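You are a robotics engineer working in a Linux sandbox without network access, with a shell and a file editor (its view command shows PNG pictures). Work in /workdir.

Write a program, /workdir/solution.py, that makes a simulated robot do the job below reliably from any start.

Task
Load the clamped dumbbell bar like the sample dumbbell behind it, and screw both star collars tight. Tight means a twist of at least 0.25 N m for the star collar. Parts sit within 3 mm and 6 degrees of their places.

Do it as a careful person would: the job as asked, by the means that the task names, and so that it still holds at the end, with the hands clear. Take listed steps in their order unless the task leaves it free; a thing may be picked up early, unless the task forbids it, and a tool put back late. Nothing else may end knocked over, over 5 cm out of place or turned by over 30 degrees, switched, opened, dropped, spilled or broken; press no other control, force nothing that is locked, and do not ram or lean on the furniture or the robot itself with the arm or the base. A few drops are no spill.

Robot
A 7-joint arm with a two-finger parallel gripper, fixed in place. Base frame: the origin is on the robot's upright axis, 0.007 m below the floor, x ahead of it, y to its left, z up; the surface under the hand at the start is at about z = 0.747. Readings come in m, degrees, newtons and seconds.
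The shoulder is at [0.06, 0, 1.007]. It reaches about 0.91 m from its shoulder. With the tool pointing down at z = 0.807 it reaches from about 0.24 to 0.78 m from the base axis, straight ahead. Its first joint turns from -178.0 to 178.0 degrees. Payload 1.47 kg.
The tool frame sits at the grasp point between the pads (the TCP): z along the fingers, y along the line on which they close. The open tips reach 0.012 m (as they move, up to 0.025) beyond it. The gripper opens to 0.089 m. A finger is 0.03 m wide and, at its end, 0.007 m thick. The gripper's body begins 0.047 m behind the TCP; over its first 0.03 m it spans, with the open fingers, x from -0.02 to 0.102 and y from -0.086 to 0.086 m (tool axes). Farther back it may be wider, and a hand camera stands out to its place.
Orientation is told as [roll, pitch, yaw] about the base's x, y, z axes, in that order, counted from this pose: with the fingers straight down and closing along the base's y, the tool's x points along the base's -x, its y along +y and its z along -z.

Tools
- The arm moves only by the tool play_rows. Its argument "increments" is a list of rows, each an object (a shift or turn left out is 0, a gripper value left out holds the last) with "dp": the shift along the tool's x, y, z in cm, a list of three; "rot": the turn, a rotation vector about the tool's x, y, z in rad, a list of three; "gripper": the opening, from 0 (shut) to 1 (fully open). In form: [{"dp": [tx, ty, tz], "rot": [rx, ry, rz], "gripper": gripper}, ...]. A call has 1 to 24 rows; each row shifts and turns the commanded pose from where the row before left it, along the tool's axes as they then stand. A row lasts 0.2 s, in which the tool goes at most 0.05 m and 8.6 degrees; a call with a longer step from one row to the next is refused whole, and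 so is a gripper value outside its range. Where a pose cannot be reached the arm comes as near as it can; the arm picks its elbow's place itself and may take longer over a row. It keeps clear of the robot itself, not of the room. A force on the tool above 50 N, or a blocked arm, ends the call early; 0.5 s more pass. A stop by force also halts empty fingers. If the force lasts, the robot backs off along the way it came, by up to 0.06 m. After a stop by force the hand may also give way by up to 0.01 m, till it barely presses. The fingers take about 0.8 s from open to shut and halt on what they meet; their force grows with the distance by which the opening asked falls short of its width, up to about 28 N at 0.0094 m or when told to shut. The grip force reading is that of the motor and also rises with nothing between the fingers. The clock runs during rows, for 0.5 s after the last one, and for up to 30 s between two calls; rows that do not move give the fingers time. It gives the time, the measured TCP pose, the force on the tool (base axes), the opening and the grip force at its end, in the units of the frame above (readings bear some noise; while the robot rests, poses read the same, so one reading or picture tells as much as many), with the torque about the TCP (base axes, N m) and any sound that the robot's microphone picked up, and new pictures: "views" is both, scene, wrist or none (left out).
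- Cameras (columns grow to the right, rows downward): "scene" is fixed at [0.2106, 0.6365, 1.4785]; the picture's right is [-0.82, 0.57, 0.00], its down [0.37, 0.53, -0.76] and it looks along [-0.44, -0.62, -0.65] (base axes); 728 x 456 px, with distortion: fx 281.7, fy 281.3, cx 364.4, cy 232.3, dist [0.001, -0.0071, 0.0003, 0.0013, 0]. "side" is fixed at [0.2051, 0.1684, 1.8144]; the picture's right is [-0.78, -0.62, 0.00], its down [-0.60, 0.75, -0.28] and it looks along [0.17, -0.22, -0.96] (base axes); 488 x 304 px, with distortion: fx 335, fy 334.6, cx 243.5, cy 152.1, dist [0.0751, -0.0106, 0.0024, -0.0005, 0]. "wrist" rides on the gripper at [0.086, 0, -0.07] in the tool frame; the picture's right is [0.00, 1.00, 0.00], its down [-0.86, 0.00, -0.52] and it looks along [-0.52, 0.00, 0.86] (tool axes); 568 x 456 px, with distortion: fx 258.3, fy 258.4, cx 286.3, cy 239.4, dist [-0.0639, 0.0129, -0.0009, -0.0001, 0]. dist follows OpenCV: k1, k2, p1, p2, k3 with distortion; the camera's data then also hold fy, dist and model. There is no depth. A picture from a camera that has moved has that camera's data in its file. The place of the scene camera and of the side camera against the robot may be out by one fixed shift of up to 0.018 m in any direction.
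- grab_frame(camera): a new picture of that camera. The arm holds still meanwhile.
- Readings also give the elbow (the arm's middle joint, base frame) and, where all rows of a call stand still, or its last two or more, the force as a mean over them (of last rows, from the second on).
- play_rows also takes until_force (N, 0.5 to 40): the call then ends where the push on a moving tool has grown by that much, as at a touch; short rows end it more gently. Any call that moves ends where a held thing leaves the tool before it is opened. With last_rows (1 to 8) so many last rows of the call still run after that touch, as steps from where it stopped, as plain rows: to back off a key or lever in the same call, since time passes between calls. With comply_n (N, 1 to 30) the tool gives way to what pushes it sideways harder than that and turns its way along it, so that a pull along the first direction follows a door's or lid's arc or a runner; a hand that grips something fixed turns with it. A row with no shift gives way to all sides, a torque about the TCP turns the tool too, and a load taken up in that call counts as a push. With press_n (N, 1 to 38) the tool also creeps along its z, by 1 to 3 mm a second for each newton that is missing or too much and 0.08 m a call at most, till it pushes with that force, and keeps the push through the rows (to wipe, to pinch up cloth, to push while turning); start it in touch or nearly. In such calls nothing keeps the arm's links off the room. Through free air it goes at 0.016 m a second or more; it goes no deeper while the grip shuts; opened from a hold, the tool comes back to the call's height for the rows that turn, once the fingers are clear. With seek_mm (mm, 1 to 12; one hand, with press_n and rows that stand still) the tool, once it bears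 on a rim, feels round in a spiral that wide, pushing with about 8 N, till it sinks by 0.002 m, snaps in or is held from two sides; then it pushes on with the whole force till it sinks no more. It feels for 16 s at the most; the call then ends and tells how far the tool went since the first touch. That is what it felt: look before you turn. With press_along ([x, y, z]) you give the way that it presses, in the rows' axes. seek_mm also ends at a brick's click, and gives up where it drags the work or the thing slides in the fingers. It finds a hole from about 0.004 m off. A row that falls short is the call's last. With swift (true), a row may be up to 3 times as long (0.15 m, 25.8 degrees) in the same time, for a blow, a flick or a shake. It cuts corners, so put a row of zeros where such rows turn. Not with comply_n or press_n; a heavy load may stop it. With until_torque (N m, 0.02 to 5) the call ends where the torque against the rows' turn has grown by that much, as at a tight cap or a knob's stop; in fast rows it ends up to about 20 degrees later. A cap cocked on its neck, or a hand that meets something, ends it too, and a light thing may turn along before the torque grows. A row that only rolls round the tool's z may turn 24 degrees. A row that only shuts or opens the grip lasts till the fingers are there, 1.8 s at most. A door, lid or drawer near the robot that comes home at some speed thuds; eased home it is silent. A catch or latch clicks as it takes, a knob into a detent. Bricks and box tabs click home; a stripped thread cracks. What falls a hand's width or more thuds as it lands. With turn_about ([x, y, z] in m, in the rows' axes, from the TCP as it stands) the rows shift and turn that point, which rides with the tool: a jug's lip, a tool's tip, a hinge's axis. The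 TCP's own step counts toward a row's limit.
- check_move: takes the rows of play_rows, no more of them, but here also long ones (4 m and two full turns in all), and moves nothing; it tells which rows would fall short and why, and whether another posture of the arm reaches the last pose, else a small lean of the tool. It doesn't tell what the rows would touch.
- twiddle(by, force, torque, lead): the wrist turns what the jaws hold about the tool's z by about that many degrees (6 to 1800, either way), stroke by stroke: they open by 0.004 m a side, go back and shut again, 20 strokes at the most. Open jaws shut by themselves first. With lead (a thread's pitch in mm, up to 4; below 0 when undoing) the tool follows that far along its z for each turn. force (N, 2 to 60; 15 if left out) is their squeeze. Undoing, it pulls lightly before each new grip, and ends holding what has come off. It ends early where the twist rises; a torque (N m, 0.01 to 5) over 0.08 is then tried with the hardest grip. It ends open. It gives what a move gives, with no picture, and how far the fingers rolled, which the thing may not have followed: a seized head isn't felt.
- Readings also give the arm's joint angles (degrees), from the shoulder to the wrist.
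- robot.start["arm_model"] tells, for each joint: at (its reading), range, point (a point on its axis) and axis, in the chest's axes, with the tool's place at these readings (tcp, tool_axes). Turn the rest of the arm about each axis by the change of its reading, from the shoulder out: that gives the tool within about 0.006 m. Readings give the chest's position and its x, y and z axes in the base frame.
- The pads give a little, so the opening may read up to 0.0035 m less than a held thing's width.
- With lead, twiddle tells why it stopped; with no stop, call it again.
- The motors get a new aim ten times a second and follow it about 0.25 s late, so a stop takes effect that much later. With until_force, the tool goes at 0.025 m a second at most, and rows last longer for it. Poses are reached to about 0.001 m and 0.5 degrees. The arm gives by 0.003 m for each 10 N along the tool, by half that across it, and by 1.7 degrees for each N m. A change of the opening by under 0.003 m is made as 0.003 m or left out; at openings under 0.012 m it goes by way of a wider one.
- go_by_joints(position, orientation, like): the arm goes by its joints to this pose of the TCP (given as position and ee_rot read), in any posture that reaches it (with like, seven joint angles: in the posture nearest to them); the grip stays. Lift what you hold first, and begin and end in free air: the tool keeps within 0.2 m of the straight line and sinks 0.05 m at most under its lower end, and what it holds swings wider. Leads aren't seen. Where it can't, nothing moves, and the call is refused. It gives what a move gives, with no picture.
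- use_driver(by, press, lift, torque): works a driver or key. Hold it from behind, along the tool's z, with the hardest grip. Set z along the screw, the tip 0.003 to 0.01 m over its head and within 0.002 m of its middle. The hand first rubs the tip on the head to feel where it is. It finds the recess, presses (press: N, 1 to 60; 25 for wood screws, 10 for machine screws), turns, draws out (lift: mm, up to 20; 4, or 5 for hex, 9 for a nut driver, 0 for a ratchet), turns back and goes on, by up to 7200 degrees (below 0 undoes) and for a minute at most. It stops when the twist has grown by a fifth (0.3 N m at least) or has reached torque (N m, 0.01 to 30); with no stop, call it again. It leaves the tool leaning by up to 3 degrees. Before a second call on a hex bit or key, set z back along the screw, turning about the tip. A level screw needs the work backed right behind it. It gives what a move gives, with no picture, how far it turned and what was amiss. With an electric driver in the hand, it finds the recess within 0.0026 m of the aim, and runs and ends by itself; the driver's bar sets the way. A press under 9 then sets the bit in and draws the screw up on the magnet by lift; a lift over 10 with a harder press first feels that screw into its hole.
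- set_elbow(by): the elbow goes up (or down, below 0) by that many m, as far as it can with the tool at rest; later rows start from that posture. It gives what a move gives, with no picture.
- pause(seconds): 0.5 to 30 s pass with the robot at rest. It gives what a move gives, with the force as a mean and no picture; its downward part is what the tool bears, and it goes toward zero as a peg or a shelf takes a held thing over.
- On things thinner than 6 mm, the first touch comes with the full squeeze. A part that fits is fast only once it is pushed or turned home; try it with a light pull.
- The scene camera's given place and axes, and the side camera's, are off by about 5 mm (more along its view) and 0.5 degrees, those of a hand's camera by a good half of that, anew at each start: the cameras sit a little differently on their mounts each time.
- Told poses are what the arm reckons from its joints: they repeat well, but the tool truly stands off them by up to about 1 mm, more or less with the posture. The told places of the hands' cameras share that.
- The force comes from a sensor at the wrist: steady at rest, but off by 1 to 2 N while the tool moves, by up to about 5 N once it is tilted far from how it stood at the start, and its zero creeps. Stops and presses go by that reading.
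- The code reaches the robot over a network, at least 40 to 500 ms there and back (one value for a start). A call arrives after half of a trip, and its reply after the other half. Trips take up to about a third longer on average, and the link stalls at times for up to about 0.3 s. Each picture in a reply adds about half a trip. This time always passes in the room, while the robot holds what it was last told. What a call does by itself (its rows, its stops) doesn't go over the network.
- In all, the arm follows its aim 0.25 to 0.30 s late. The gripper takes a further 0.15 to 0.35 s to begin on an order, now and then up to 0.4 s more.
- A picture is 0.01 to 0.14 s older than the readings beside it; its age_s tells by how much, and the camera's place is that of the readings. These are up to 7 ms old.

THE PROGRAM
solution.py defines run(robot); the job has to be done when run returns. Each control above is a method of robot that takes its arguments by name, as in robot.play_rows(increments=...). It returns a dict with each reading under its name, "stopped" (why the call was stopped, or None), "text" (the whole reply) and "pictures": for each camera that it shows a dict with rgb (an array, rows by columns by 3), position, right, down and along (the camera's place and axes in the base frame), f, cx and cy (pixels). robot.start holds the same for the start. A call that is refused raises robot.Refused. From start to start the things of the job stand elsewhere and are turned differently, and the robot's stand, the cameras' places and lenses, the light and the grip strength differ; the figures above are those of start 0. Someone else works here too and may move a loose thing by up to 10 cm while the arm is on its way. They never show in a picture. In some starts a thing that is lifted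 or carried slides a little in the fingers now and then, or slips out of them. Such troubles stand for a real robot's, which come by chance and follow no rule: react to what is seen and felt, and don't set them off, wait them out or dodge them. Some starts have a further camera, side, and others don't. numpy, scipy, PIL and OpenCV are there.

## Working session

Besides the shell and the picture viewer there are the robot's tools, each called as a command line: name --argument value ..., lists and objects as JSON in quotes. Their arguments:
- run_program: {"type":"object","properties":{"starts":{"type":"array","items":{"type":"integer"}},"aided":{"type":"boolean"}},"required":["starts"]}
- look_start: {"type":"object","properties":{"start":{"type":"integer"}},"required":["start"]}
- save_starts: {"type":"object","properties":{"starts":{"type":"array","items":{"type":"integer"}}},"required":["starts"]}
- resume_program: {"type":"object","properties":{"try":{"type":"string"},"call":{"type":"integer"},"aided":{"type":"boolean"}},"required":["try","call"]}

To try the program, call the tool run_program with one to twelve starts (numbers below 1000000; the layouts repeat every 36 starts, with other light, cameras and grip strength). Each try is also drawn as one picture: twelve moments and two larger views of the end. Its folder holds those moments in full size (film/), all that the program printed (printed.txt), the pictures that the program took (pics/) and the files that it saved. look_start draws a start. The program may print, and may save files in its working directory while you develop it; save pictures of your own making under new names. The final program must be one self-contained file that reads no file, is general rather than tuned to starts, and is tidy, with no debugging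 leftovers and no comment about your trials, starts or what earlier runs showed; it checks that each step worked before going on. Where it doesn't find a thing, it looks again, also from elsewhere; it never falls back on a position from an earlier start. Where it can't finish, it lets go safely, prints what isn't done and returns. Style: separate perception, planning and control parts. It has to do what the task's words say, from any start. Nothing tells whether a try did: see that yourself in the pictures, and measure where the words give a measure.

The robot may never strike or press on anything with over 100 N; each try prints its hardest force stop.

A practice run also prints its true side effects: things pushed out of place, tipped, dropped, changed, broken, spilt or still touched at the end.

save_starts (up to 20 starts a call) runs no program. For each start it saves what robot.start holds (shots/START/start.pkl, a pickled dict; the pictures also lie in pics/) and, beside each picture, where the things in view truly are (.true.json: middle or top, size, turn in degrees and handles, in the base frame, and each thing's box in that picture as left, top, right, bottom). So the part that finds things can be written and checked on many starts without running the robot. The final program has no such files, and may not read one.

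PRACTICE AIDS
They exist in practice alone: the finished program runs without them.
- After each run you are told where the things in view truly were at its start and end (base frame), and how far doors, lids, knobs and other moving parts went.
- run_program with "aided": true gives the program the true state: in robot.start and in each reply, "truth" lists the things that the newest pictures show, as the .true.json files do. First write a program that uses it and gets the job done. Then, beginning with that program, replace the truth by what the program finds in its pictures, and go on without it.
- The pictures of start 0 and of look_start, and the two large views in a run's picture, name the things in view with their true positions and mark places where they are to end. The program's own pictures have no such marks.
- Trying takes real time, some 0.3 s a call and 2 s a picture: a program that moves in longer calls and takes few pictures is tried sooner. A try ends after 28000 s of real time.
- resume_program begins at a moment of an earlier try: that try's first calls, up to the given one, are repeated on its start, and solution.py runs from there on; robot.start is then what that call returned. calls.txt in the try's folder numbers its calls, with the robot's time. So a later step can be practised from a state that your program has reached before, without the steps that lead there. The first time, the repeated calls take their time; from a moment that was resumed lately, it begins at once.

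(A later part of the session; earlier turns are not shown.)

```bash
cd /workdir && cat src/c_fit.py
```

```text
def upper_rim(part, x, height):
    return ring(x, part.radius - 0.005, height, np.linspace(-80, 80, 7))


def holder_pattern(search, yaw):
    half_x, half_y = HOLDER_HALF
    plates = [np.max([search.share(plate.name, upper_rim(plate, x, plate.stand), yaw) for plate in PLATES], axis=0)
              for x in SLOTS]
    board = box(np.linspace(0.006 - half_x, half_x - 0.006, 13), np.linspace(0.006 - half_y, half_y - 0.006, 3),
                (HOLDER_BOARD,))
    around = rim_of_rectangle(half_x + 0.008, half_y + 0.008, HOLDER_BOARD, 9)
    return (0.3 * np.mean(plates, axis=0) + 0.4 * search.share("wood", board, yaw)
            + 0.5 * search.share("any", board, yaw) - 0.5 * search.share("any", around, yaw)
            - 0.5 * search.share("wood", around, yaw))


def sample_pattern(search, yaw):
    ends = [search.share("plate", np.vstack([upper_rim(BLUE, side * (BAR_SHOULDER + depth), RED.radius)
                                             for depth in (0.004, 0.012)]), yaw) for side in (-1, 1)]
    handle = box(np.linspace(-0.06, 0.06, 9), (-0.02, 0.02), (RED.radius, 1.8 * RED.radius))
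    around = box((-0.1, -0.08, -0.06, 0.06, 0.08, 0.1), (-0.04, 0, 0.04), (HOLDER_BOARD,))
    return np.minimum(*ends) - search.share("any", handle, yaw) - search.share("wood", around, yaw)


# A convex piece of a thing. With no colour it only hides others; below floor its outline is hidden.
Solid = namedtuple("Solid", "corners colour floor", defaults=(None, -np.inf))


def part_solid(part, x, height, floor=-np.inf):
    corners = disc(x - part.thickness / 2, x + part.thickness / 2, part.radius, height)
    return Solid(corners, part.name if part in PLATES else None, floor)


def bar_solids(height, loads):
    solids = []
    for side, load in loads.items():
        solids += [Solid(disc(side * start, side * end, radius, height)) for start, end, radius in BAR_SECTIONS]
        for part, outer in zip(load, BAR_SHOULDER + np.cumsum([part.thickness for part in load])):
            solids.append(part_solid(part, side * (outer - part.thickness / 2), height))
    return solids


@dataclass
class Sample:
    """loads holds, for the ends -1 and 1, the parts from the inside out."""
    place: Place
    loads: dict = field(default_factory=lambda: {-1: [], 1: []})
    pattern = staticmethod(sample_pattern)

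    def solids(self):
        return [Solid(disc(-CLAMP_HEAD[0], CLAMP_HEAD[0], GRIP_RADIUS, RED.radius)), *bar_solids(RED.radius, self.loads)]

    def trim(self):
        return []

    def outline(self):
        return np.vstack([solid.corners for solid in self.solids()])


class Clamp(Sample):
    def solids(self):
        return [Solid(block(*CLAMP_FOOT[:2], 0, CLAMP_FOOT[2], CLAMP_BEVEL), "blue"),
                Solid(block(*CLAMP_HEAD[:2], CLAMP_NECK, CLAMP_HEAD[2], CLAMP_BEVEL), "blue", BAR_HEIGHT),
                Solid(block(*CLAMP_HEAD[:2], CLAMP_FOOT[2], CLAMP_NECK)),
                *bar_solids(BAR_HEIGHT, self.loads)]


@dataclass
class Holder:
    """For each slot, parts holds the part in it or None, and frames the part that its frame is made for."""
    place: Place
    parts: list = field(default_factory=list)
    frames: list = field(default_factory=list)
    pattern = staticmethod(holder_pattern)

    def solids(self):
        return [Solid(block(*HOLDER_HALF, 0.002, HOLDER_BOARD), "wood"),
                *(part_solid(part, x, part.stand, HOLDER_WALLS) for x, part in zip(SLOTS, self.parts) if part)]

    def trim(self):
        """Solids that the hand must avoid but that show no clear outline."""
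        return [Solid(block(part.thickness / 2 + 0.006, frame_length(part) / 2, 0, HOLDER_BOARD + 0.38 * part.radius)
                      + (x, 0, 0), "wood") for x, part in zip(SLOTS, self.frames) if part]

    def outline(self):
        parts = [solid.corners for solid in self.solids()[1:]]
        return np.vstack([rim_of_rectangle(*HOLDER_HALF, 0.005, 25), *parts])

    def middle(self, slot):
        return self.place.world((SLOTS[slot], 0, self.parts[slot].stand))


# Points of a thing's outline in its own axes, their normals in the picture, and where the picture shows them.
Edges = namedtuple("Edges", "view thing points normals pixels found")


def outline_points(corners, pixels):
    """Evenly spaced points round a solid's outline, with their outward normals in the picture."""
    first = hull(pixels)
    second = np.roll(first, -1)
    sides = pixels[second] - pixels[first]
    ends = np.r_[0, np.cumsum(np.linalg.norm(sides, axis=1))]
    side, share = np.divmod(np.interp(np.arange(0, min(ends[-1], 3000), 3), ends, np.arange(len(ends))), 1)
    side = side.astype(int)
    normals = unit(sides[side] @ [[0, -1], [1, 0]])
    normals *= np.sign(np.sum(normals * (pixels[first[side]] - pixels.mean(0)), axis=1, keepdims=True))
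    return corners[first[side]] + share[:, None] * (corners[second] - corners[first])[side], normals


def find_step(image, pixels, normals, span):
    """Along each normal, how far off the steepest fall of the image lies, and whether there is one."""
    offsets = np.arange(-span - 1, span + 1.01, 0.5)
    lines = pixels[:, None] + offsets[:, None] * normals[:, None]
    profile = np.mean([sample(image, lines + aside * normals[:, None, ::-1] * (1, -1)) for aside in (-1, 0, 1)], 0)
    fall = profile[:, :-4] - profile[:, 4:]
    best = np.argmax(fall * (1 - 0.4 * (offsets[2:-2] / span) ** 2), axis=1).clip(1, fall.shape[1] - 2)
    before, peak, after = (fall[np.arange(len(best)), best + k] for k in (-1, 0, 1))
    nudge = (after - before) / np.maximum(2 * (2 * peak - before - after), 1e-6)
    return offsets[best + 2] + 0.5 * nudge.clip(-1, 1), (peak > 0.035) & (np.abs(nudge) <= 1.5)


def find_edges(view, things, span):
    """Look within span pixels of each outline that should be in sight for the edge of its colour."""
    camera, axes = view.pose()
    pieces = []
    for thing in things:
        for solid in thing.solids():
            world = thing.place.world(solid.corners)
            if ((world - camera) @ axes[:, 2]).min() > 0.02:
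                is_flat = np.ptp(solid.corners[:, 2]) < 0.012
                pieces.append((is_flat + np.linalg.norm(world.mean(0) - camera), thing, solid, view.project(world)))
    pieces.sort(key=lambda piece: -piece[0])
    owner = np.zeros(view.clear.shape, np.uint8)
    for number, piece in enumerate(pieces, 1):
        paint(owner, piece[3], number)
    colours = np.array(["table"] + [str(piece[2].colour) for piece in pieces])

    def owner_at(at):
        return map_coordinates(owner, at[:, ::-1].T, order=0)

    for number, (_, thing, solid, corner_pixels) in enumerate(pieces, 1):
        if solid.colour is None:
            continue
        points, normals = outline_points(solid.corners, corner_pixels)
        pixels = view.project(thing.place.world(points))
        shown = (points[:, 2] > solid.floor) & (owner_at(pixels - 2 * normals) == number)
        for beyond in (-3, 2, 4):
            shown &= sample(view.clear, pixels + beyond * normals) > 0.99
        shown &= ~np.isin(colours[owner_at(pixels + 3 * normals)], (solid.colour, "None"))
        if shown.any():
            offsets, found = find_step(view.tint[solid.colour], pixels[shown], normals[shown], span)
            yield Edges(view, thing, points[shown], normals[shown], pixels[shown] + offsets[:, None] * normals[shown],
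                        found)


def misfit(edges, place, mount):
    return np.sum((edges.pixels - edges.view.project(place.world(edges.points), mount)) * edges.normals, axis=1)


def fit(views, things, others=(), calibrate=False):
    """Shift and turn the things till their outlines lie on the pictures' edges.

    With calibrate the table's height and the camera's error on its mount are fitted too.
    Returns, for each thing, the share of its outline that the pictures bear out.
    """
    calibration = views[0].calibration
    scales = np.r_[np.tile((0.02, 0.02, 0.2), len(things)), (0.02, *[0.003] * 3, *[0.006] * 3) * calibrate]
    for span in (8, 5, 3, 3):
        edges = [(index, piece) for view in views for piece in find_edges(view, [*things, *others], span)
                 for index, thing in enumerate(things) if piece.thing is thing]

        def apply(values):
            moves, common = np.split(np.r_[values * scales, np.zeros(7)], [3 * len(things)])
            return ([thing.place.shifted(np.array([x, y, common[0], yaw]))
                     for thing, (x, y, yaw) in zip(things, moves.reshape(-1, 3))], calibration.mount + common[1:7])

        def residuals(values):
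            places, mount = apply(values)
            priors = [0.1 * values, mount / scales[-6:]] if calibrate else [0.1 * values]
            return np.concatenate([misfit(piece, places[index], mount)[piece.found] for index, piece in edges] + priors)

        places, calibration.mount = apply(least_squares(residuals, np.zeros(len(scales)), loss="cauchy",
                                                        f_scale=span / 6, max_nfev=15).x)
        for thing, place in zip(things, places):
            thing.place = place
    borne_out = [[[False]] for _ in things]
    for index, piece in edges:
        borne_out[index].append(piece.found & (np.abs(misfit(piece, places[index], calibration.mount)) < 1.5))
    return [float(np.mean(np.concatenate(flags))) for flags in borne_out]


def table_colour(view, middle):
    """The colour cast, from the commonest colour round this point of the table."""
    steps = np.linspace(-0.2, 0.2, 30)
    pixels = view.project(middle + box(steps, steps, (0,)))
    columns, rows = pixels[sample(view.clear, pixels) > 0.99].astype(int).T
    colours = view.rgb[rows, columns] + 1
    return np.median(colours / colours.mean(1, keepdims=True), axis=0).clip(0.8, 1.2)


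def wood_hue(view, place):
    """The hue of the margins of a holder's board."""
    margins = box(np.linspace(SLOTS[0], SLOTS[-1], 40), (0.006 - HOLDER_HALF[1], HOLDER_HALF[1] - 0.006), (HOLDER_BOARD,))
    return np.median(sample(view.hue, view.project(place.world(margins))))


def seen_share(view, colour, points):
    """The share of these points that show the colour, as far as they are in sight."""
    clear = sample(view.clear, view.project(points))
    return np.sum(clear * sample(view.colour[colour], view.project(points)), -1) / (np.sum(clear, -1) + 0.01)


def read_slots(view, place):
    """The part that stands in each slot of a holder."""
    parts = []
    for x in SLOTS:
        shares = {plate: seen_share(view, plate.name, place.world(upper_rim(plate, x, plate.stand)))
                  for plate in PLATES}
        shares[COLLAR] = 0.5 - 0.5 * seen_share(view, "any", place.world(upper_rim(COLLAR, x, COLLAR.stand)))
        best = max(shares, key=shares.get)
        parts.append(best if shares[best] > 0.25 else None)
    return parts


def read_load(view, place, side):
    """The plates on one end of the sample, seen edge on, and the sample's place as their outer face tells it."""
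    distances, step = np.linspace(BAR_SHOULDER - 0.03, BAR_TIP, 200, retstep=True)
    camera = place.local(view.pose()[0])
    facing = np.degrees(np.arctan2(camera[1], camera[2] - RED.radius)) + np.linspace(-35, 35, 9)
    shares = np.array([seen_share(view, plate.name, place.world([ring(x, plate.radius, RED.radius, facing)
                                                                 for x in side * distances])) for plate in PLATES])
    load, reached, outer_face = [], distances[0], BAR_SHOULDER
    for index, run in groupby(np.where(shares.max(0) > 0.3, shares.argmax(0), -1)):
        length = step * len(list(run))
        reached += length
        if index >= 0 and length > 0.003:
            count = length / PLATES[index].thickness
            if abs(count - round(count)) > 0.42:
                return [], place
            load, outer_face = load + [PLATES[index]] * round(count), reached
    excess = outer_face - BAR_SHOULDER - sum(plate.thickness for plate in load)
    return load, Place(place.world((side * excess, 0, 0)), place.yaw)


def held_middle(view, tool, plate):
    """Where a plate has slid to in the fingers, in the tool's axes. Seen edge on, it is smooth between sharp ends."""
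    camera, angles = tool.local(view.pose()[0]) * (1, 0, 1), np.radians(np.arange(-70, 0, 0.1))
    fan = camera + 0.14 * (np.outer(np.sin(angles), X) + np.outer(np.cos(angles), Z))
    pixels = view.project(tool.world([fan + aside * Y for aside in np.linspace(-0.002, 0.002, 5)]))
    logs = np.log([sample(channel, pixels).mean(0) + 40 for channel in cv2.split(view.rgb)])
    sharpness = np.tanh(np.linalg.norm(np.roll(logs, 3, 1) - np.roll(logs, -3, 1), axis=0) / 0.3)
    slides = box(np.linspace(-0.005, 0.005, 41), (0,), np.linspace(-0.006, 0.016, 89))
    sights = plate.reach * Z + slides - camera
    bearings = np.arctan2(sights[:, 0], sights[:, 2])
    spreads = np.arcsin((plate.radius + RIM_HALO) / np.linalg.norm(sights, axis=1))
    scores = -(slides[:, 0] / 0.005) ** 2 - 5 * np.abs(slides[:, 2])
    for end in (-1, 1):
        edge, *inside = (np.interp(bearings + end * (spreads - np.radians(inset)), angles, sharpness)
                         for inset in (0, *np.arange(1.2, 4, 0.3)))
        scores += edge - 0.7 * np.max(inside, axis=0)
    return plate.reach * Z + slides[scores.argmax()]


@dataclass
class Scene:
    clamp: Clamp
    sample: Sample
    holders: list

    @property
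    def loose(self):
        return [self.sample, *self.holders]

    @property
    def things(self):
        return [self.clamp, *self.loose]

    def besides(self, thing):
        return [other for other in self.things if other is not thing]

    def on_bar(self, side, distance):
        return self.clamp.place.world((side * distance, 0, BAR_HEIGHT))

    def inward(self, side):
        return -side * self.clamp.place.along

    def stack_face(self, side):
        """How far from the bar's middle the next part will bear."""
        return BAR_SHOULDER + sum(part.thickness for part in self.clamp.loads[side])

    def seat(self, side):
        """How far from the bar's middle the collar will bear."""
        return BAR_SHOULDER + sum(part.thickness for part in self.sample.loads[side][:-1])
```

```bash
cd /workdir && cat src/d_stray.py src/q_scout.py
```

```text
Stray = namedtuple("Stray", "part middle axis")


def grown(mask, pixels):
    """The mask grown by so many pixels all round, or shrunk if they are below 0."""
    kernel = cv2.getStructuringElement(cv2.MORPH_ELLIPSE, (2 * abs(pixels) + 1,) * 2)
    return cv2.dilate(mask, kernel) if pixels > 0 else cv2.erode(mask, kernel)


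def bare_metal(view, known, wood):
    """A 0..1 map of metal: on the bare table it is what glitters, and where wood should be it is what has no colour."""
    logs = np.log(cv2.GaussianBlur(view.rgb, (0, 0), 1.0) + 10)
    glitter = ramp(np.hypot(*np.gradient(logs, axis=(0, 1))).max(2), 0.03, 0.06)
    glitter *= 1 - grown(np.maximum(known, view.colour["plate"]), 4)
    return np.maximum(glitter, grown(grown(wood * (1 - view.colour["any"]), -3), 3))


def colour_evidence(view, scene, part):
    """Maps of where the part's colour shows on no known thing, and of where nothing can hide the part."""
    pieces = [(solid, view.project(thing.place.world(solid.corners)))
              for thing in scene.things for solid in thing.solids() + thing.trim()]

    def mask(wanted):
        image = np.zeros_like(view.clear)
        for solid, pixels in pieces:
            if wanted(solid):
                paint(image, pixels, 1)
        return image

    if part is COLLAR:
        colour = bare_metal(view, mask(lambda solid: True), mask(lambda solid: solid.colour == "wood"))
    else:
        colour = view.colour[part.name]
    alike = grown(mask(lambda solid: solid.colour in (part.name, None)), 3)
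    tall = grown(mask(lambda solid: np.ptp(solid.corners[:, 2]) > 0.012), 3)
    return grown(grown(view.clear * colour * (1 - alike), 14), -14), view.clear * (1 - tall)


def edge_directions(view):
    """The cosine and sine of twice the direction of the edge at each pixel; near 0 where there is no edge."""
    down, right = np.gradient(np.log(cv2.GaussianBlur(view.rgb, (0, 0), 0.8) + 20), axis=(0, 1))
    doubled = np.sum((down - 1j * right) ** 2, axis=2)
    doubled *= view.clear / (np.abs(doubled) + 0.1 ** 2)
    return cv2.GaussianBlur(np.dstack([doubled.real, doubled.imag]), (0, 0), 0.8)


@lru_cache(maxsize=None)
def face_outlines(part):
    """The rim and the hole of a part that lies along x."""
    angles = np.arange(0, 360, 3)
    spokes, lobes = ring(0, 1, 0, angles), np.abs(np.cos(np.radians(angles * 180 / LOBE_ANGLE))) ** 2.6
    radii = part.radius - BEVEL / 2 - (part is COLLAR) * LOBE_HEIGHT * (1 - lobes)
    return radii[:, None] * spokes, HOLE_RADIUS * spokes


class StraySearch:
    """Finds how a fallen part lies, by matching its edges and its colour in several pictures at once."""
    HALF, PLAY = 62, 40

    def __init__(self, views, scene, part):
        self.views, self.part, self.table_z = views, part, scene.clamp.place.origin[2]
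        self.colours, bares = zip(*(colour_evidence(view, scene, part) for view in views))
        self.maps = [np.dstack([edge_directions(view), colour - (1 - colour) * (0.2 * view.clear + 0.8 * bare)])
                     for view, colour, bare in zip(views, self.colours, bares)]

    def spots(self, near, half, count):
        """The points round a place at which all pictures show a patch of the part's colour and size."""
        steps = np.arange(-half, half, 0.004)
        points = box(near[0] + steps, near[1] + steps, self.table_z + np.arange(0.01, 0.07, 0.01))
        votes = 0
        for view, colour in zip(self.views, self.colours):
            size = view.focal[0] * self.part.radius / np.linalg.norm(near - view.pose()[0])
            patches = cv2.GaussianBlur(colour, (0, 0), 0.6 * size) - cv2.GaussianBlur(colour, (0, 0), 1.5 * size)
            votes += np.sqrt(sample(patches, view.project(points)).clip(0))
        for _ in range(count):
            spot = points[votes.argmax()]
            votes[np.hypot(*(points - spot).T[:2]) < 0.04] = -1
            yield spot

    def _template(self, view, middle, axes):
        """How the maps would look round the part's middle."""
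        back = unit(view.pose()[0] - middle) @ axes
        rim, hole = face_outlines(self.part)
        lift = np.sign(back[0]) * (self.part.thickness - BEVEL) / 2 * X
        outlines = np.array([rim + lift, hole + lift, rim - lift])
        pixels = view.project(middle + outlines @ axes.T) - view.project(middle) + self.HALF
        strides = (np.roll(pixels, 1, 1) - np.roll(pixels, -1, 1)) @ (0.5, 0.5j)
        size = view.focal[0] * self.part.radius / np.linalg.norm(middle - view.pose()[0])
        weights = strides ** 2 / (np.abs(strides) + 1e-9) / (10 * size)
        weights[:2] *= min(0.3 + 2 * abs(back[0]), 1)
        weights[2] *= np.cross(np.roll(rim, 1, 0) - np.roll(rim, -1, 0), X) @ back > 0
        template = np.zeros((2 * self.HALF + 1, 2 * self.HALF + 1, 3), np.float32)
        paint(template, np.vstack(pixels), (0, 0, (0.1 if self.part is COLLAR else 0.3) / size ** 2))
        columns, rows = np.round(pixels).clip(0, 2 * self.HALF).astype(int).T
        np.add.at(template[..., :2], (rows, columns), np.dstack([weights.real.T, weights.imag.T]))
        return template

    def _match(self, middle, reach, attitudes):
        """The best score, middle and axes for these attitudes and the points within reach of the middle."""
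        steps = np.linspace(-reach, reach, 31)
        points = middle + box(steps, steps, steps).reshape(31, -1, 3)
        margin, windows = self.HALF + self.PLAY, []
        for view, maps in zip(self.views, self.maps):
            window = cv2.warpAffine(maps, np.c_[np.eye(2), margin - view.project(middle)], (2 * margin + 1,) * 2)
            windows.append((view, window, np.float32(view.project(points) - view.project(middle) + self.PLAY)))
        matches = []
        for axes in attitudes:
            scores = sum(cv2.remap(cv2.matchTemplate(window, self._template(view, middle, axes), cv2.TM_CCORR),
                                   pixels, None, cv2.INTER_LINEAR) for view, window, pixels in windows)
            depth = self.part.radius * np.hypot(*axes[:2, 0]) + self.part.thickness / 2 * abs(axes[2, 0])
            scores[points[..., 2] < self.table_z + depth - 0.005] = -np.inf
            matches.append((scores.max() / len(windows), points.reshape(-1, 3)[scores.argmax()], axes))
        return sorted(matches, key=lambda match: -match[0])

    def fit(self, spot):
        """The best match near a spot, and its score."""
        ranks = np.arange(150)
        rolls = range(0, LOBE_ANGLE, 15) if self.part is COLLAR else [0]
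        attitudes = [turn(Z, 137.5 * rank) @ turn(Y, np.degrees(np.arcsin(rank / ranks[-1]))) @ turn(X, roll)
                     for rank in ranks for roll in rolls]
        matches = []
        for score, middle, axes in self._match(spot, 0.024, attitudes)[:3]:
            for step in (8, 5, 3, 1.5):
                nudges = Rotation.from_rotvec(box(*[(0, -step, step)] * 3), degrees=True).as_matrix()
                score, middle, axes = self._match(middle, 0.001 * step, axes @ nudges)[0]
            matches.append((score, middle, axes[:, 0]))
        score, middle, axis = max(matches, key=lambda match: match[0])
        print("  stray", self.part.name, "%.2f" % score, np.round(1000 * middle, 1), np.round(axis, 2))  #dbg
        if abs(axis[2]) > 0.98 and middle[2] < self.table_z + self.part.thickness / 2 + 0.003:
            middle, axis = np.r_[middle[:2], self.table_z + self.part.thickness / 2], UP
        return score, Stray(self.part, middle, axis)


class Scout:
    """Takes the wrist camera round and works out where the things stand."""
    SWEEP = range(-120, 121, 30)
    # Distance, turn from the bearing, and tilt.
    CLAMP_VIEWS = ((0.28, 80, 35), (0.25, 80, 0), (0.24, 0, 15), (0.25, -80, 0), (0.28, -80, 35))
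    WIDE_VIEWS = ((0.35, 50, 10), (0.35, -50, 10))
    CLOSE_VIEWS = ((0.29, -75, -8), (0.28, 0, 0), (0.29, 75, -8))
    YAWS = np.arange(0, 180, 3)

    def __init__(self, robot, arm, reach):
        self.robot, self.arm, self.reach = robot, arm, reach
        self.calibration = Calibration()

    def view(self):
        return View(self.robot.grab_frame(camera="wrist")["pictures"]["wrist"], self.arm.width, self.calibration)

    def _view_of(self, target, distance, camera_yaw, tilt, lean_axis=None):
        self.arm.travel(self.reach.viewpoint(target, distance, camera_yaw, tilt, lean_axis), FULL_OPENING)
        return self.view()

    def _views_round(self, target, stations):
        bearing = self.reach.bearing(target)
        return [self._view_of(target, distance, bearing + swing, tilt) for distance, swing, tilt in stations]

    def _view_across(self, place, point, distance, tilt):
        """A picture in which the thing's length runs from left to right."""
        target = place.world(point)
        yaw = place.yaw + 90 * np.sign(place.axes[:, 1] @ self.reach.outward(target))
        return self._view_of(target, distance, yaw, tilt, heading(yaw - 90))

    def _view_over(self, place, distance):
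        return self._view_across(place, (0, 0, 0.02), distance, 15)

    def _overview(self, bearing):
        """A picture of the table toward this bearing, and the best match of the clamp in it."""
        axes = turn(heading(bearing - 90), 33) @ upright(bearing)
        pose = Pose(self.reach.shoulder + 0.46 * heading(bearing), axes).at_height(ROUGH_TABLE_Z + 0.44)
        try:
            self.arm.jump(pose)
        except self.robot.Refused:
            self.arm.travel(pose)
        view = self.view()
        middle = pose.moved(0.08 * heading(bearing)).at_height(ROUGH_TABLE_Z).position
        self.calibration.table_colour = table_colour(view, middle)
        view.sort_colours()
        (score, place), = Search([view], middle, 0.3, 0.005).best(clamp_pattern, self.YAWS[::2])
        print("overview %d %.2f" % (bearing, score))  #dbg
        return view, score, place

    def _find_clamp(self):
        own = self.reach.bearing(self.arm.aim.position)
        for bearing in sorted(self.SWEEP, key=lambda bearing: abs(bearing - 0.7 * own)):
            view, score, place = self._overview(bearing)
            if score > 0.3 and abs(self.reach.bearing(place.origin) - bearing) > 5:
                view, score, place = self._overview(self.reach.bearing(place.origin))
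            if score < 0.36:
                continue
            self.calibration.mount = np.zeros(6)
            views = [view, *self._views_round(place.origin + 0.06 * UP, self.CLAMP_VIEWS)]
            (_, place), = Search(views, place.origin, 0.03, 0.003).best(clamp_pattern, self.YAWS)
            clamp = Clamp(place)
            if fit(views, [clamp], calibrate=True)[0] > GOOD_FIT:
                return clamp, views
        raise Trouble("the clamp with the bar is not to be seen")

    def _read_holder(self, place):
        view, holder = self._view_over(place, 0.29), Holder(place)
        for _ in range(2):
            self.calibration.wood_hue = wood_hue(view, holder.place)
            view.sort_colours()
            holder.parts = read_slots(view, holder.place)
            fit([view], [holder])
        holder.frames = list(holder.parts)
        print("holder", [p and p.name for p in holder.parts])  #dbg
        return holder, view

    def _read_sample(self, place):
        """Both ends' loads; an end is looked at again till two readings agree."""
        sample, readings, views = Sample(place, {-1: [RED], 1: [RED]}), {-1: [], 1: []}, []
        for distance, side in product((0.27, 0.24, 0.31), (-1, 1)):
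            views.append(self._view_across(sample.place, (side * 0.095, 0, RED.radius), distance, CAMERA_PITCH))
            fit(views, [sample])
            load, sample.place = read_load(views[-1], sample.place, side)
            print("load", side, load and [p.name for p in load])  #dbg
            if load:
                readings[side].append(load)
                sample.loads[side] = max(readings[side], key=(readings[-1] + readings[1]).count) + [COLLAR]
                fit(views, [sample])
            if all((readings[-1] + readings[1]).count(load[:-1]) > 1 for load in sample.loads.values()):
                return sample, views
        raise Trouble("the sample's plates can't be made out")

    def survey(self):
        self.calibration = Calibration()
        self.arm.play([FULL_OPENING])
        clamp, views = self._find_clamp()
        search = Search(views, clamp.place.origin, 0.4, 0.004)
        (_, place), = search.best(sample_pattern, self.YAWS)
        sample, sample_views = self._read_sample(place)
        holders, holder_views = zip(*(self._read_holder(place) for _, place in search.best(holder_pattern, self.YAWS, 2)))
        scene = Scene(clamp, sample, list(holders))
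        shares = fit([*views, *sample_views, *holder_views], scene.things, calibrate=True)
        print("survey", np.round(shares, 2))  #dbg
        if min(shares) < 0.75:
            raise Trouble("the holders and the sample can't be made out")
        return scene

    def find_again(self, scene, thing):
        """Search round a loose thing's last place, from one side after another."""
        last, views = thing.place, []
        for distance, swing in ((0.33, 0), (0.38, 50), (0.38, -50)):
            views.append(self._view_over(Place(last.origin, last.yaw + swing), distance))
            found = Search(views, last.origin, 0.13, 0.004).best(thing.pattern, last.yaw + np.arange(-60, 61, 3), 3, 0.02)
            for place in [last] + [place for _, place in found]:
                thing.place = place
                share, = fit(views, [thing], scene.besides(thing))
                print("  again", type(thing).__name__, "%.2f" % share, np.round(1000 * last.local(thing.place.origin), 1), round(thing.place.yaw - last.yaw, 1))  #dbg
                if share > 0.75:
                    return
        thing.place = last
        raise Trouble("a thing is not to be found again")

    def survey_again(self, scene):
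        for thing in scene.loose:
            self.find_again(scene, thing)

    def find_stray(self, scene, part, near):
        """Search for a fallen part where it was last, and then all round the clamp."""
        middle = scene.clamp.place.origin
        for spot in [np.r_[near[:2], middle[2]], *(middle + 0.2 * heading(yaw) for yaw in range(0, 360, 72))]:
            with suppress(Trouble):
                views = self._views_round(spot, self.WIDE_VIEWS)
                score, stray = StraySearch(views, scene, part).best(spot, 0.22)
                if score > 0.25:
                    views += self._views_round(stray.middle, self.CLOSE_VIEWS)
                    score, stray = StraySearch(views, scene, part).best(stray.middle, 0.07)
                if score > 0.5:
                    return stray
        raise Trouble(f"the fallen {part.name} part is not to be seen")

    def held_middle(self, plate):
        return held_middle(self.view(), self.arm.pose, plate)

    def confirm(self, scene, thing):
        """Refine the thing's place from where the hand is."""
        before = thing.place  #dbg
        share, = fit([self.view()], [thing], scene.besides(thing))
        print("  confirm %.2f" % share, np.round(1000 * before.local(thing.place.origin), 1), round(thing.place.yaw - before.yaw, 1))  #dbg
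        if share < GOOD_FIT:
            raise Trouble("a thing is no longer where it was")
```

```bash
cd /workdir && cat src/m_plan.py src/n_plan.py
```

```text
# ======================================================================================
# Planning
# ======================================================================================

def upright(camera_yaw):
    """Tool axes with the fingers straight down and the camera's side toward this heading."""
    return np.column_stack([heading(camera_yaw), heading(camera_yaw - 90), -UP])


def wrap(degrees):
    return (degrees + 180) % 360 - 180


def first_or_best(options, rate):
    """The first option that rates 1 or more, or else the one that rates best, with its rating."""
    rated = []
    for option in options:
        rated.append((rate(option), option))
        if rated[-1][0] >= 1:
            break
    return max(rated, key=lambda entry: np.floor(5 * entry[0]), default=(-1, None))


class Reach:
    """Tells which poses the arm takes at ease: elbow up and bent, wrist far from flipping over."""
    MOVING = [0, 1, 3, 4, 5, 6]

    def __init__(self, start):
        model, chest = start["arm_model"], np.asarray(start["chest position"])
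        self.zero = np.radians(model["at"])
        self.points = np.asarray(model["point"]) + chest
        self.axes = np.asarray(model["axis"])
        self.tool = Pose(np.asarray(model["tcp"]) + chest, np.asarray(model["tool_axes"]).T)
        self.shoulder = self.points[0]

    def bearing(self, point):
        return yaw_of(point - self.shoulder)

    def outward(self, point):
        return heading(self.bearing(point))

    def _forward(self, angles):
        rotation, shift, axes, points = np.eye(3), np.zeros(3), [], []
        steps = Rotation.from_rotvec(self.axes * (angles - self.zero)[:, None]).as_matrix()
        for axis, point, step in zip(self.axes, self.points, steps):
            axes.append(rotation @ axis)
            points.append(rotation @ point + shift)
            shift = shift + rotation @ (point - step @ point)
            rotation = rotation @ step
        tool = Pose(rotation @ self.tool.position + shift, rotation @ self.tool.axes)
        return tool, np.hstack([np.cross(axes, tool.position - np.array(points)), axes]).T

    def joints(self, pose):
        """Joint angles for the pose, or None where it is out of reach."""
        bearing = self.bearing(pose.position)
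        angles = np.radians([bearing, 0, 0, 100, 0, 80, wrap(bearing - yaw_of(pose.axes[:, 1]) - 90)])
        for _ in range(30):
            tool, jacobian = self._forward(angles)
            error = np.r_[pose.position - tool.position, Rotation.from_matrix(pose.axes @ tool.axes.T).as_rotvec()]
            if np.abs(error).max() < 1e-3:
                return np.degrees(angles)
            jacobian = jacobian[:, self.MOVING]
            change = jacobian.T @ np.linalg.solve(jacobian @ jacobian.T + 1e-4 * np.eye(6), error)
            angles[self.MOVING] += change * min(1, 0.3 / np.abs(change).max())
        return None

    def ease(self, *poses):
        """Degrees to spare at the tightest joint of the worst pose; below 0 is too tight."""
        spare = []
        for pose in poses:
            angles = self.joints(pose)
            if angles is None:
                return -90.0
            spare += [angles[3] - 38, 172 - angles[3], 80 - abs(angles[4]), angles[5] - 12, 165 - abs(angles[6])]
        return min(spare)

    def viewpoint(self, target, distance, camera_yaw, tilt, lean_axis=None):
        """A pose that shows the target above the fingers, leaning as far as the reach calls for."""
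        axes = turn(heading(camera_yaw - 90), tilt) @ upright(camera_yaw)
        sight = turn((0, 1, 0), SIGHT_ABOVE_MIDDLE - CAMERA_PITCH) @ UP
        pose = Pose(target - axes @ (CAMERA_IN_TOOL + distance * sight), axes)
        lean_axis = heading(self.bearing(target) - 90) if lean_axis is None else lean_axis
        return first_or_best((pose.swung(target, lean_axis, lean) for lean in LOOK_LEANS),
                             lambda leaning: self.ease(leaning) / 10)[1]

    def arc(self, start, end):
        """Poses from start to end that go round the shoulder and don't wind the wrist past its stop."""
        def polar(pose):
            bearing = self.bearing(pose.position)
            lean = Rotation.align_vectors([pose.axes[:, 2]], [-UP])[0]
            twist = wrap(yaw_of(lean.inv().apply(pose.axes[:, 0].copy())) - bearing)
            return np.r_[bearing, np.hypot(*(pose.position - self.shoulder)[:2]), pose.position[2], twist,
                         turn(UP, -bearing) @ lean.as_rotvec()]

        def pose_at(bearing, radius, height, twist, *lean):
            axes = turn(UP, bearing) @ Rotation.from_rotvec(lean).as_matrix() @ upright(twist)
            return Pose(self.shoulder + radius * heading(bearing), axes).at_height(height)

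        ends = polar(start), polar(end)
        fine = [pose_at(*values) for values in np.linspace(*ends, 13)]
        count = int(np.ceil(12 * max(rows_between(a, b) for a, b in zip(fine, fine[1:])) + 1e-6))
        return [pose_at(*values) for values in np.linspace(*ends, count + 1)[1:]]


def rows_between(start, end, step=0.04, degrees=8.0):
    angle = np.degrees(Rotation.from_matrix(start.axes.T @ end.axes).magnitude())
    return max(np.linalg.norm(end.position - start.position) / step, angle / degrees)


def line(start, end, step=0.03):
    """Poses on the straight way from start to end, one for each row."""
    count = int(np.ceil(rows_between(start, end, step) + 1e-6))
    twist = Rotation.from_matrix(start.axes.T @ end.axes).as_rotvec()
    return [Pose(start.position + share * (end.position - start.position),
                 start.axes @ Rotation.from_rotvec(share * twist).as_matrix())
            for share in np.arange(1, count + 1) / count]


@lru_cache(maxsize=None)
def hand_points(width):
    """Points on the hand's surface at this opening, in the tool's axes."""
    points = []
    for ranges in [*finger_blocks(width), PALM, HOUSING, CAMERA_BOX, WRIST]:
        grids = [np.linspace(low, high, int(abs(high - low) / 0.011) + 2) for low, high in ranges]
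        points += [box(*grids[:axis], ranges[axis], *grids[axis + 1:]) for axis in range(3)]
    return np.unique(np.vstack(points), axis=0)


class Obstacles:
    """Measures how far points keep from the things; below 0 they cut into one, or into the table."""
    FAR = 0.02

    def __init__(self, things):
        self.table_z = things[0].place.origin[2]
        self.solids = []
        for thing in things:
            for solid in thing.solids() + thing.trim():
                corners = thing.place.world(solid.corners)
                faces = np.unique(ConvexHull(corners).equations.round(6), axis=0)
                self.solids.append((corners.min(0) - self.FAR, corners.max(0) + self.FAR, faces))

    def gap(self, points):
        gap = self.FAR if points[:, 2].min() > self.table_z else -self.FAR
        points = points[points[:, 2] < self.table_z + CARRY_HEIGHT]
        for low, high, faces in self.solids:
            near = points[np.all((points > low) & (points < high), axis=1)]
            if len(near):
                gap = min(gap, (near @ faces[:, :3].T + faces[:, 3]).max(1).min())
        return gap


@dataclass
class Grip:
    """A part in the jaws: its middle and the way it goes onto the bar, in the tool's axes, and the jaws' width."""
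    part: Part
    middle: np.ndarray
    axis: np.ndarray
    width: float

    @property
    def by_faces(self):
        return self.axis[1] != 0

    @property
    def opening(self):
        return min(self.width + 0.010, FULL_OPENING)

    def fits(self, width):
        return abs(width - self.width) < 0.0042

    def guesses(self):
        """Where the part's middle may be, the likeliest first."""
        _, down, aside = 0.004 * frame(self.axis, Z).T
        steps = sorted(product((0, 1, -1, 2, -2, 3), (0, 1, -1)), key=lambda step: np.abs(step) @ (1, 3))
        return [self.middle + deeper * down + across * aside for deeper, across in steps]

    def pose(self, middle, axes):
        return Pose(middle - axes @ self.middle, axes)

    def points(self):
        """The hand and the nearer half of the part, which clears the way for the other half."""
        corners = part_solid(self.part, 0, 0).corners
        held = Pose(self.middle, frame(self.axis, Z)).world(corners[corners[:, 1] < 0.001])
        return np.vstack([hand_points(self.opening), held])


def square_grips(part):
    """A standing plate is taken by its faces, and a standing collar by its lobes, with the camera to either side."""
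    if part is COLLAR:
        return [Grip(part, COLLAR_OFFSET * axis + part.reach * Z, axis, COLLAR_WIDTH) for axis in (X, -X)]
    return [Grip(part, part.reach * Z, Y, part.thickness)]


def slant_grip(part, slant):
    """A lying part is taken by its rim with the fingers' corners; short of its middle if it is too wide there."""
    up, _, forward = turn(Y, 90 - slant).T
    width = COLLAR_WIDTH if part is COLLAR else min(2 * part.radius, FULL_OPENING - 0.004)
    depth, slope = part.thickness / 2 - 0.001, np.tan(np.radians(slant))
    ahead = depth * (1 / slope - slope) / 2
    if 2 * part.radius > FULL_OPENING:
        ahead = np.sqrt(part.radius ** 2 - width ** 2 / 4) + 2 * depth / slope
    corner = tip_reach(width) * Z - FINGER_HALF_WIDTH * X
    return Grip(part, corner + depth * up + ahead * forward, -up, width)


def without(parts, slot):
    return [None if index == slot else part for index, part in enumerate(parts)]


def attitudes(axis, tool_axis, leans=WORK_LEANS, signs=(1, -1)):
    """Tool axes that lay a direction of the tool along an axis, and lean round that from the steepest."""
    return [turn(axis, lean) @ frame(sign * axis, 1e-6 * X - UP) @ frame(tool_axis, Z).T
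            for lean in leans for sign in signs]


# The turning of a collar: the hand's axes when upright, the grip, the leans at the two ends of a stroke,
# and the lean at which the hand comes and goes.
Stroke = namedtuple("Stroke", "axes grip first last rest")
Source = namedtuple("Source", "holder slot rating pose")


class Planner:
    """Chooses poses that the arm reaches at ease and that keep the hand clear of the things."""
    AMPLE_GAP = 0.008
    AMPLE_EASE = 8
    CRAMPED = 0.3

    def __init__(self, reach, scene):
        self.reach, self.scene = reach, scene

    def hover(self, pose, part=None):
        """The pose drawn back along the fingers till they, and the part in them, pass over everything."""
        excess = np.degrees(np.arccos(min(-pose.axes[2, 2], 1))) - max(WORK_LEANS)
        if excess > 0:
            pose = pose.swung(pose.position, np.cross(UP, pose.axes[:, 2]), excess)
        depth = part.reach + part.radius if part else tip_reach(0)
        rise = self.scene.clamp.place.origin[2] + CARRY_HEIGHT + depth - pose.position[2]
        return pose.moved(max(rise, 0) * pose.axes[:, 2] / pose.axes[2, 2])

    def _way(self, pose, points, part):
        return np.vstack([step.world(points) for step in line(self.hover(pose, part), pose, 0.012)])

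    def _rate(self, poses, points, things, part=None):
        """The first of the poses with a roomy way down to it, or else the roomiest; below 0 it is barred."""
        obstacles = Obstacles(things)

        def rate(pose):
            ease = self.reach.ease(pose, self.hover(pose, part)) / self.AMPLE_EASE
            return ease if ease < 0 else min(ease, obstacles.gap(self._way(pose, points, part)) / self.AMPLE_GAP)

        return first_or_best(poses, rate)

    def _choose(self, what, *choice):
        rating, pose = self._rate(*choice)
        if rating < 0:
            raise Trouble(f"there is no room to {what}")
        return pose

    def _corridor(self, side, part):
        """Points round the room that a part needs on its way onto the bar."""
        distances = np.arange(BAR_TIP + STAND_OFF + part.thickness, self.scene.stack_face(side) - 0.002, -0.004)
        return self.scene.clamp.place.world(np.vstack(
            [ring(side * distance, radius, BAR_HEIGHT, np.arange(0, 360, 10))
             for distance in distances for radius in (part.radius, part.radius / 2)]))

    def _stock(self):
        return [(holder, slot) for holder in self.scene.holders for slot, part in enumerate(holder.parts) if part]

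    def _distance(self, side, holder, slot):
        return np.linalg.norm(holder.middle(slot) - self.scene.on_bar(side, (BAR_SHOULDER + BAR_TIP) / 2))

    def sides(self):
        """The bar's ends, the roomier first: loading it takes away the parts that crowd the other."""
        return sorted((-1, 1), key=lambda side: -min(self._distance(side, *source) for source in self._stock()))

    def source(self, grip, side):
        """Where to take a part for this end from: by choice from near the other end."""
        sources = []
        for holder, slot in sorted(self._stock(), key=lambda at: self._distance(-side, *at)):
            if holder.parts[slot] is grip.part and all(source.rating < self.CRAMPED for source in sources):
                poses = [grip.pose(holder.middle(slot), axes) for axes in attitudes(holder.place.along, grip.axis)]
                things = [*self.scene.besides(holder), replace(holder, parts=without(holder.parts, slot))]
                sources.append(Source(holder, slot, *self._rate(poses, grip.points(), things, grip.part)))
        if not sources:
            raise Trouble(f"no {grip.part.name} part is left in the holders")
        return max(sources, key=lambda source: source.rating)

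    def rescue(self, stray, side):
        """The grip, and the pose, with which a fallen part can be taken up and brought to this end."""
        options = []
        for grip in square_grips(stray.part) + [slant_grip(stray.part, slant) for slant in SLANTS]:
            poses = [grip.pose(stray.middle, axes) for axes in attitudes(stray.axis, grip.axis, ALL_LEANS)
                     if axes[2, 2] < -0.4]
            rating, pose = self._rate(poses, hand_points(grip.opening), self.scene.things, stray.part)
            with suppress(Trouble):
                self.stroke(side, [grip]) if stray.part is COLLAR else self.offer(grip, side)
                options.append((rating, grip, pose))
                if rating > self.CRAMPED:
                    break
        rating, grip, pose = max(options, key=lambda option: option[0], default=(-1, None, None))
        if rating < -0.1:
            raise Trouble(f"there is no room to take up the fallen {stray.part.name} part")
        return grip, pose

    def offer(self, grip, side):
        """The tool's axes for bringing a plate to the bar's tip."""
        middle = self.scene.on_bar(side, BAR_TIP + STAND_OFF + grip.part.thickness / 2)
        signs = (1, -1) if grip.by_faces else (1,)
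        poses = [grip.pose(middle, axes) for axes in attitudes(self.scene.inward(side), grip.axis, signs=signs)]
        return self._choose("put a plate on the bar", poses, grip.points(), self.scene.loose, grip.part).axes

    def straddle(self, side, face):
        """The pose with a finger on each side of the bar, just touching a face this far out."""
        middle = self.scene.on_bar(side, face + FINGER_HALF_WIDTH)
        poses = [Pose(middle - 0.013 * axes[:, 2], axes) for axes in attitudes(self.scene.inward(side), X)]
        return self._choose("push along the bar", poses, hand_points(STRADDLE_OPENING), self.scene.loose)

    def stroke(self, side, grips):
        """The widest swing round the bar that the arm and the things nearby leave for turning the collar."""
        obstacles, inward = Obstacles(self.scene.loose), self.scene.inward(side)
        ends = [self.scene.on_bar(side, face + COLLAR.thickness / 2)
                for face in (BAR_TIP + STAND_OFF, self.scene.seat(side))]
        strokes = []
        for grip in grips:
            axes, = attitudes(inward, grip.axis, [0], [1])

            def poses(lean):
                return [grip.pose(end, turn(inward, lean) @ axes) for end in ends]

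            def is_free(lean):
                return (self.reach.ease(*poses(lean)) >= 0
                        and obstacles.gap(np.vstack([pose.world(grip.points()) for pose in poses(lean)])) > 0.004)

            def headroom(lean):
                return self.reach.ease(*(self.hover(pose, COLLAR) for pose in poses(lean))) / self.AMPLE_EASE

            for free, leans in groupby(range(-48, 49, 2), is_free):
                leans = list(leans)
                if free and leans[-1] - leans[0] >= 10:
                    spare = max(leans[-1] - leans[0] - LOBE_ANGLE, 0) / 2
                    rest = first_or_best(sorted(leans, key=abs), headroom)[1]
                    strokes.append(Stroke(axes, grip, leans[0] + spare, leans[-1] - spare, rest))
        if not strokes:
            raise Trouble("there is no room to turn the collar")
        return max(strokes, key=lambda stroke: stroke.last - stroke.first)

    def _least_shift(self, thing, cures):
        others, outline = Obstacles(self.scene.besides(thing)), thing.place.world(thing.outline())
        spacing = min(others.gap(outline), 0.003)
        swings, distances = range(0, 360, 15), np.arange(0.006, 0.1, 0.002)
        if thing is self.scene.sample:
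            swings, distances = (-90, 90), SAMPLE_ROLL * np.arange(1, 3)
        ways = sorted((heading(thing.place.yaw + swing) for swing in swings),
                      key=self.reach.outward(thing.place.origin).dot)
        for distance, way in product(distances, ways):
            if cures(distance * way) and others.gap(outline + distance * way) >= spacing:
                return thing, distance * way
        raise Trouble("there is no room round the bar")

    def hindrance(self, grip, side, source):
        """A loose thing that has to give way before the part can go onto the bar, and its shift; or None."""
        corridor = self._corridor(side, grip.part)
        for thing in self.scene.loose:
            own, margin = Obstacles([thing]), 0.003 if thing is self.scene.sample else 0.008
            if own.gap(corridor) < 0.0025:
                return self._least_shift(thing, lambda shift: own.gap(corridor - shift) > margin)
        if source.rating >= self.CRAMPED:
            return None
        holder, others = source.holder, Obstacles(self.scene.besides(source.holder))
        poses = [grip.pose(holder.middle(source.slot), axes) for axes in attitudes(holder.place.along, grip.axis, [0])]
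        ways = [self._way(pose, grip.points(), grip.part) for pose in poses]
        return self._least_shift(holder, lambda shift: any(
            others.gap(way + shift) > 0.006 and self.reach.ease(self.hover(pose.moved(shift), grip.part)) > 4
            for pose, way in zip(poses, ways)))

    def on_sample(self, shift):
        """The pose with the shut fingers' lowest edge on top of the sample's largest plate."""
        place, poses = self.scene.sample.place, []
        for axes, side in product(attitudes(place.along, Y, WORK_LEANS[5:]), (-1, 1)):
            top = place.world((side * (BAR_SHOULDER + 0.007), 0, 2 * RED.radius + STAND_OFF)) - shift / 2
            poses.append(Pose(top - axes @ (-np.sign(axes[2, 0]) * FINGER_HALF_WIDTH, 0, tip_reach(0)), axes))
        return self._choose("roll the sample", [pose for pose in poses if self.reach.ease(pose.moved(2 * shift)) > 4],
                            hand_points(0.0), self.scene.things)

    def frame_hold(self, holder):
        """The pose and opening with which to take a holder by a slot's frame near its middle."""
        for slot in np.argsort(np.abs(SLOTS)):
            if holder.frames[slot] in (COLLAR, YELLOW):
                length = frame_length(holder.frames[slot])
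                tips, opening = holder.place.world((SLOTS[slot], 0, HOLDER_BOARD + 0.005)), length + 0.009
                poses = [Pose(tips - tip_reach(length) * axes[:, 2], axes).swung(tips, axes[:, 1], nod)
                         for nod in (0, 5, 10) for axes in attitudes(holder.place.along, X, [0])]
                things = [*self.scene.besides(holder), replace(holder, frames=without(holder.frames, slot))]
                with suppress(Trouble):
                    return self._choose("grip", poses, hand_points(opening), things), opening
        raise Trouble("there is no room to move a holder")
```

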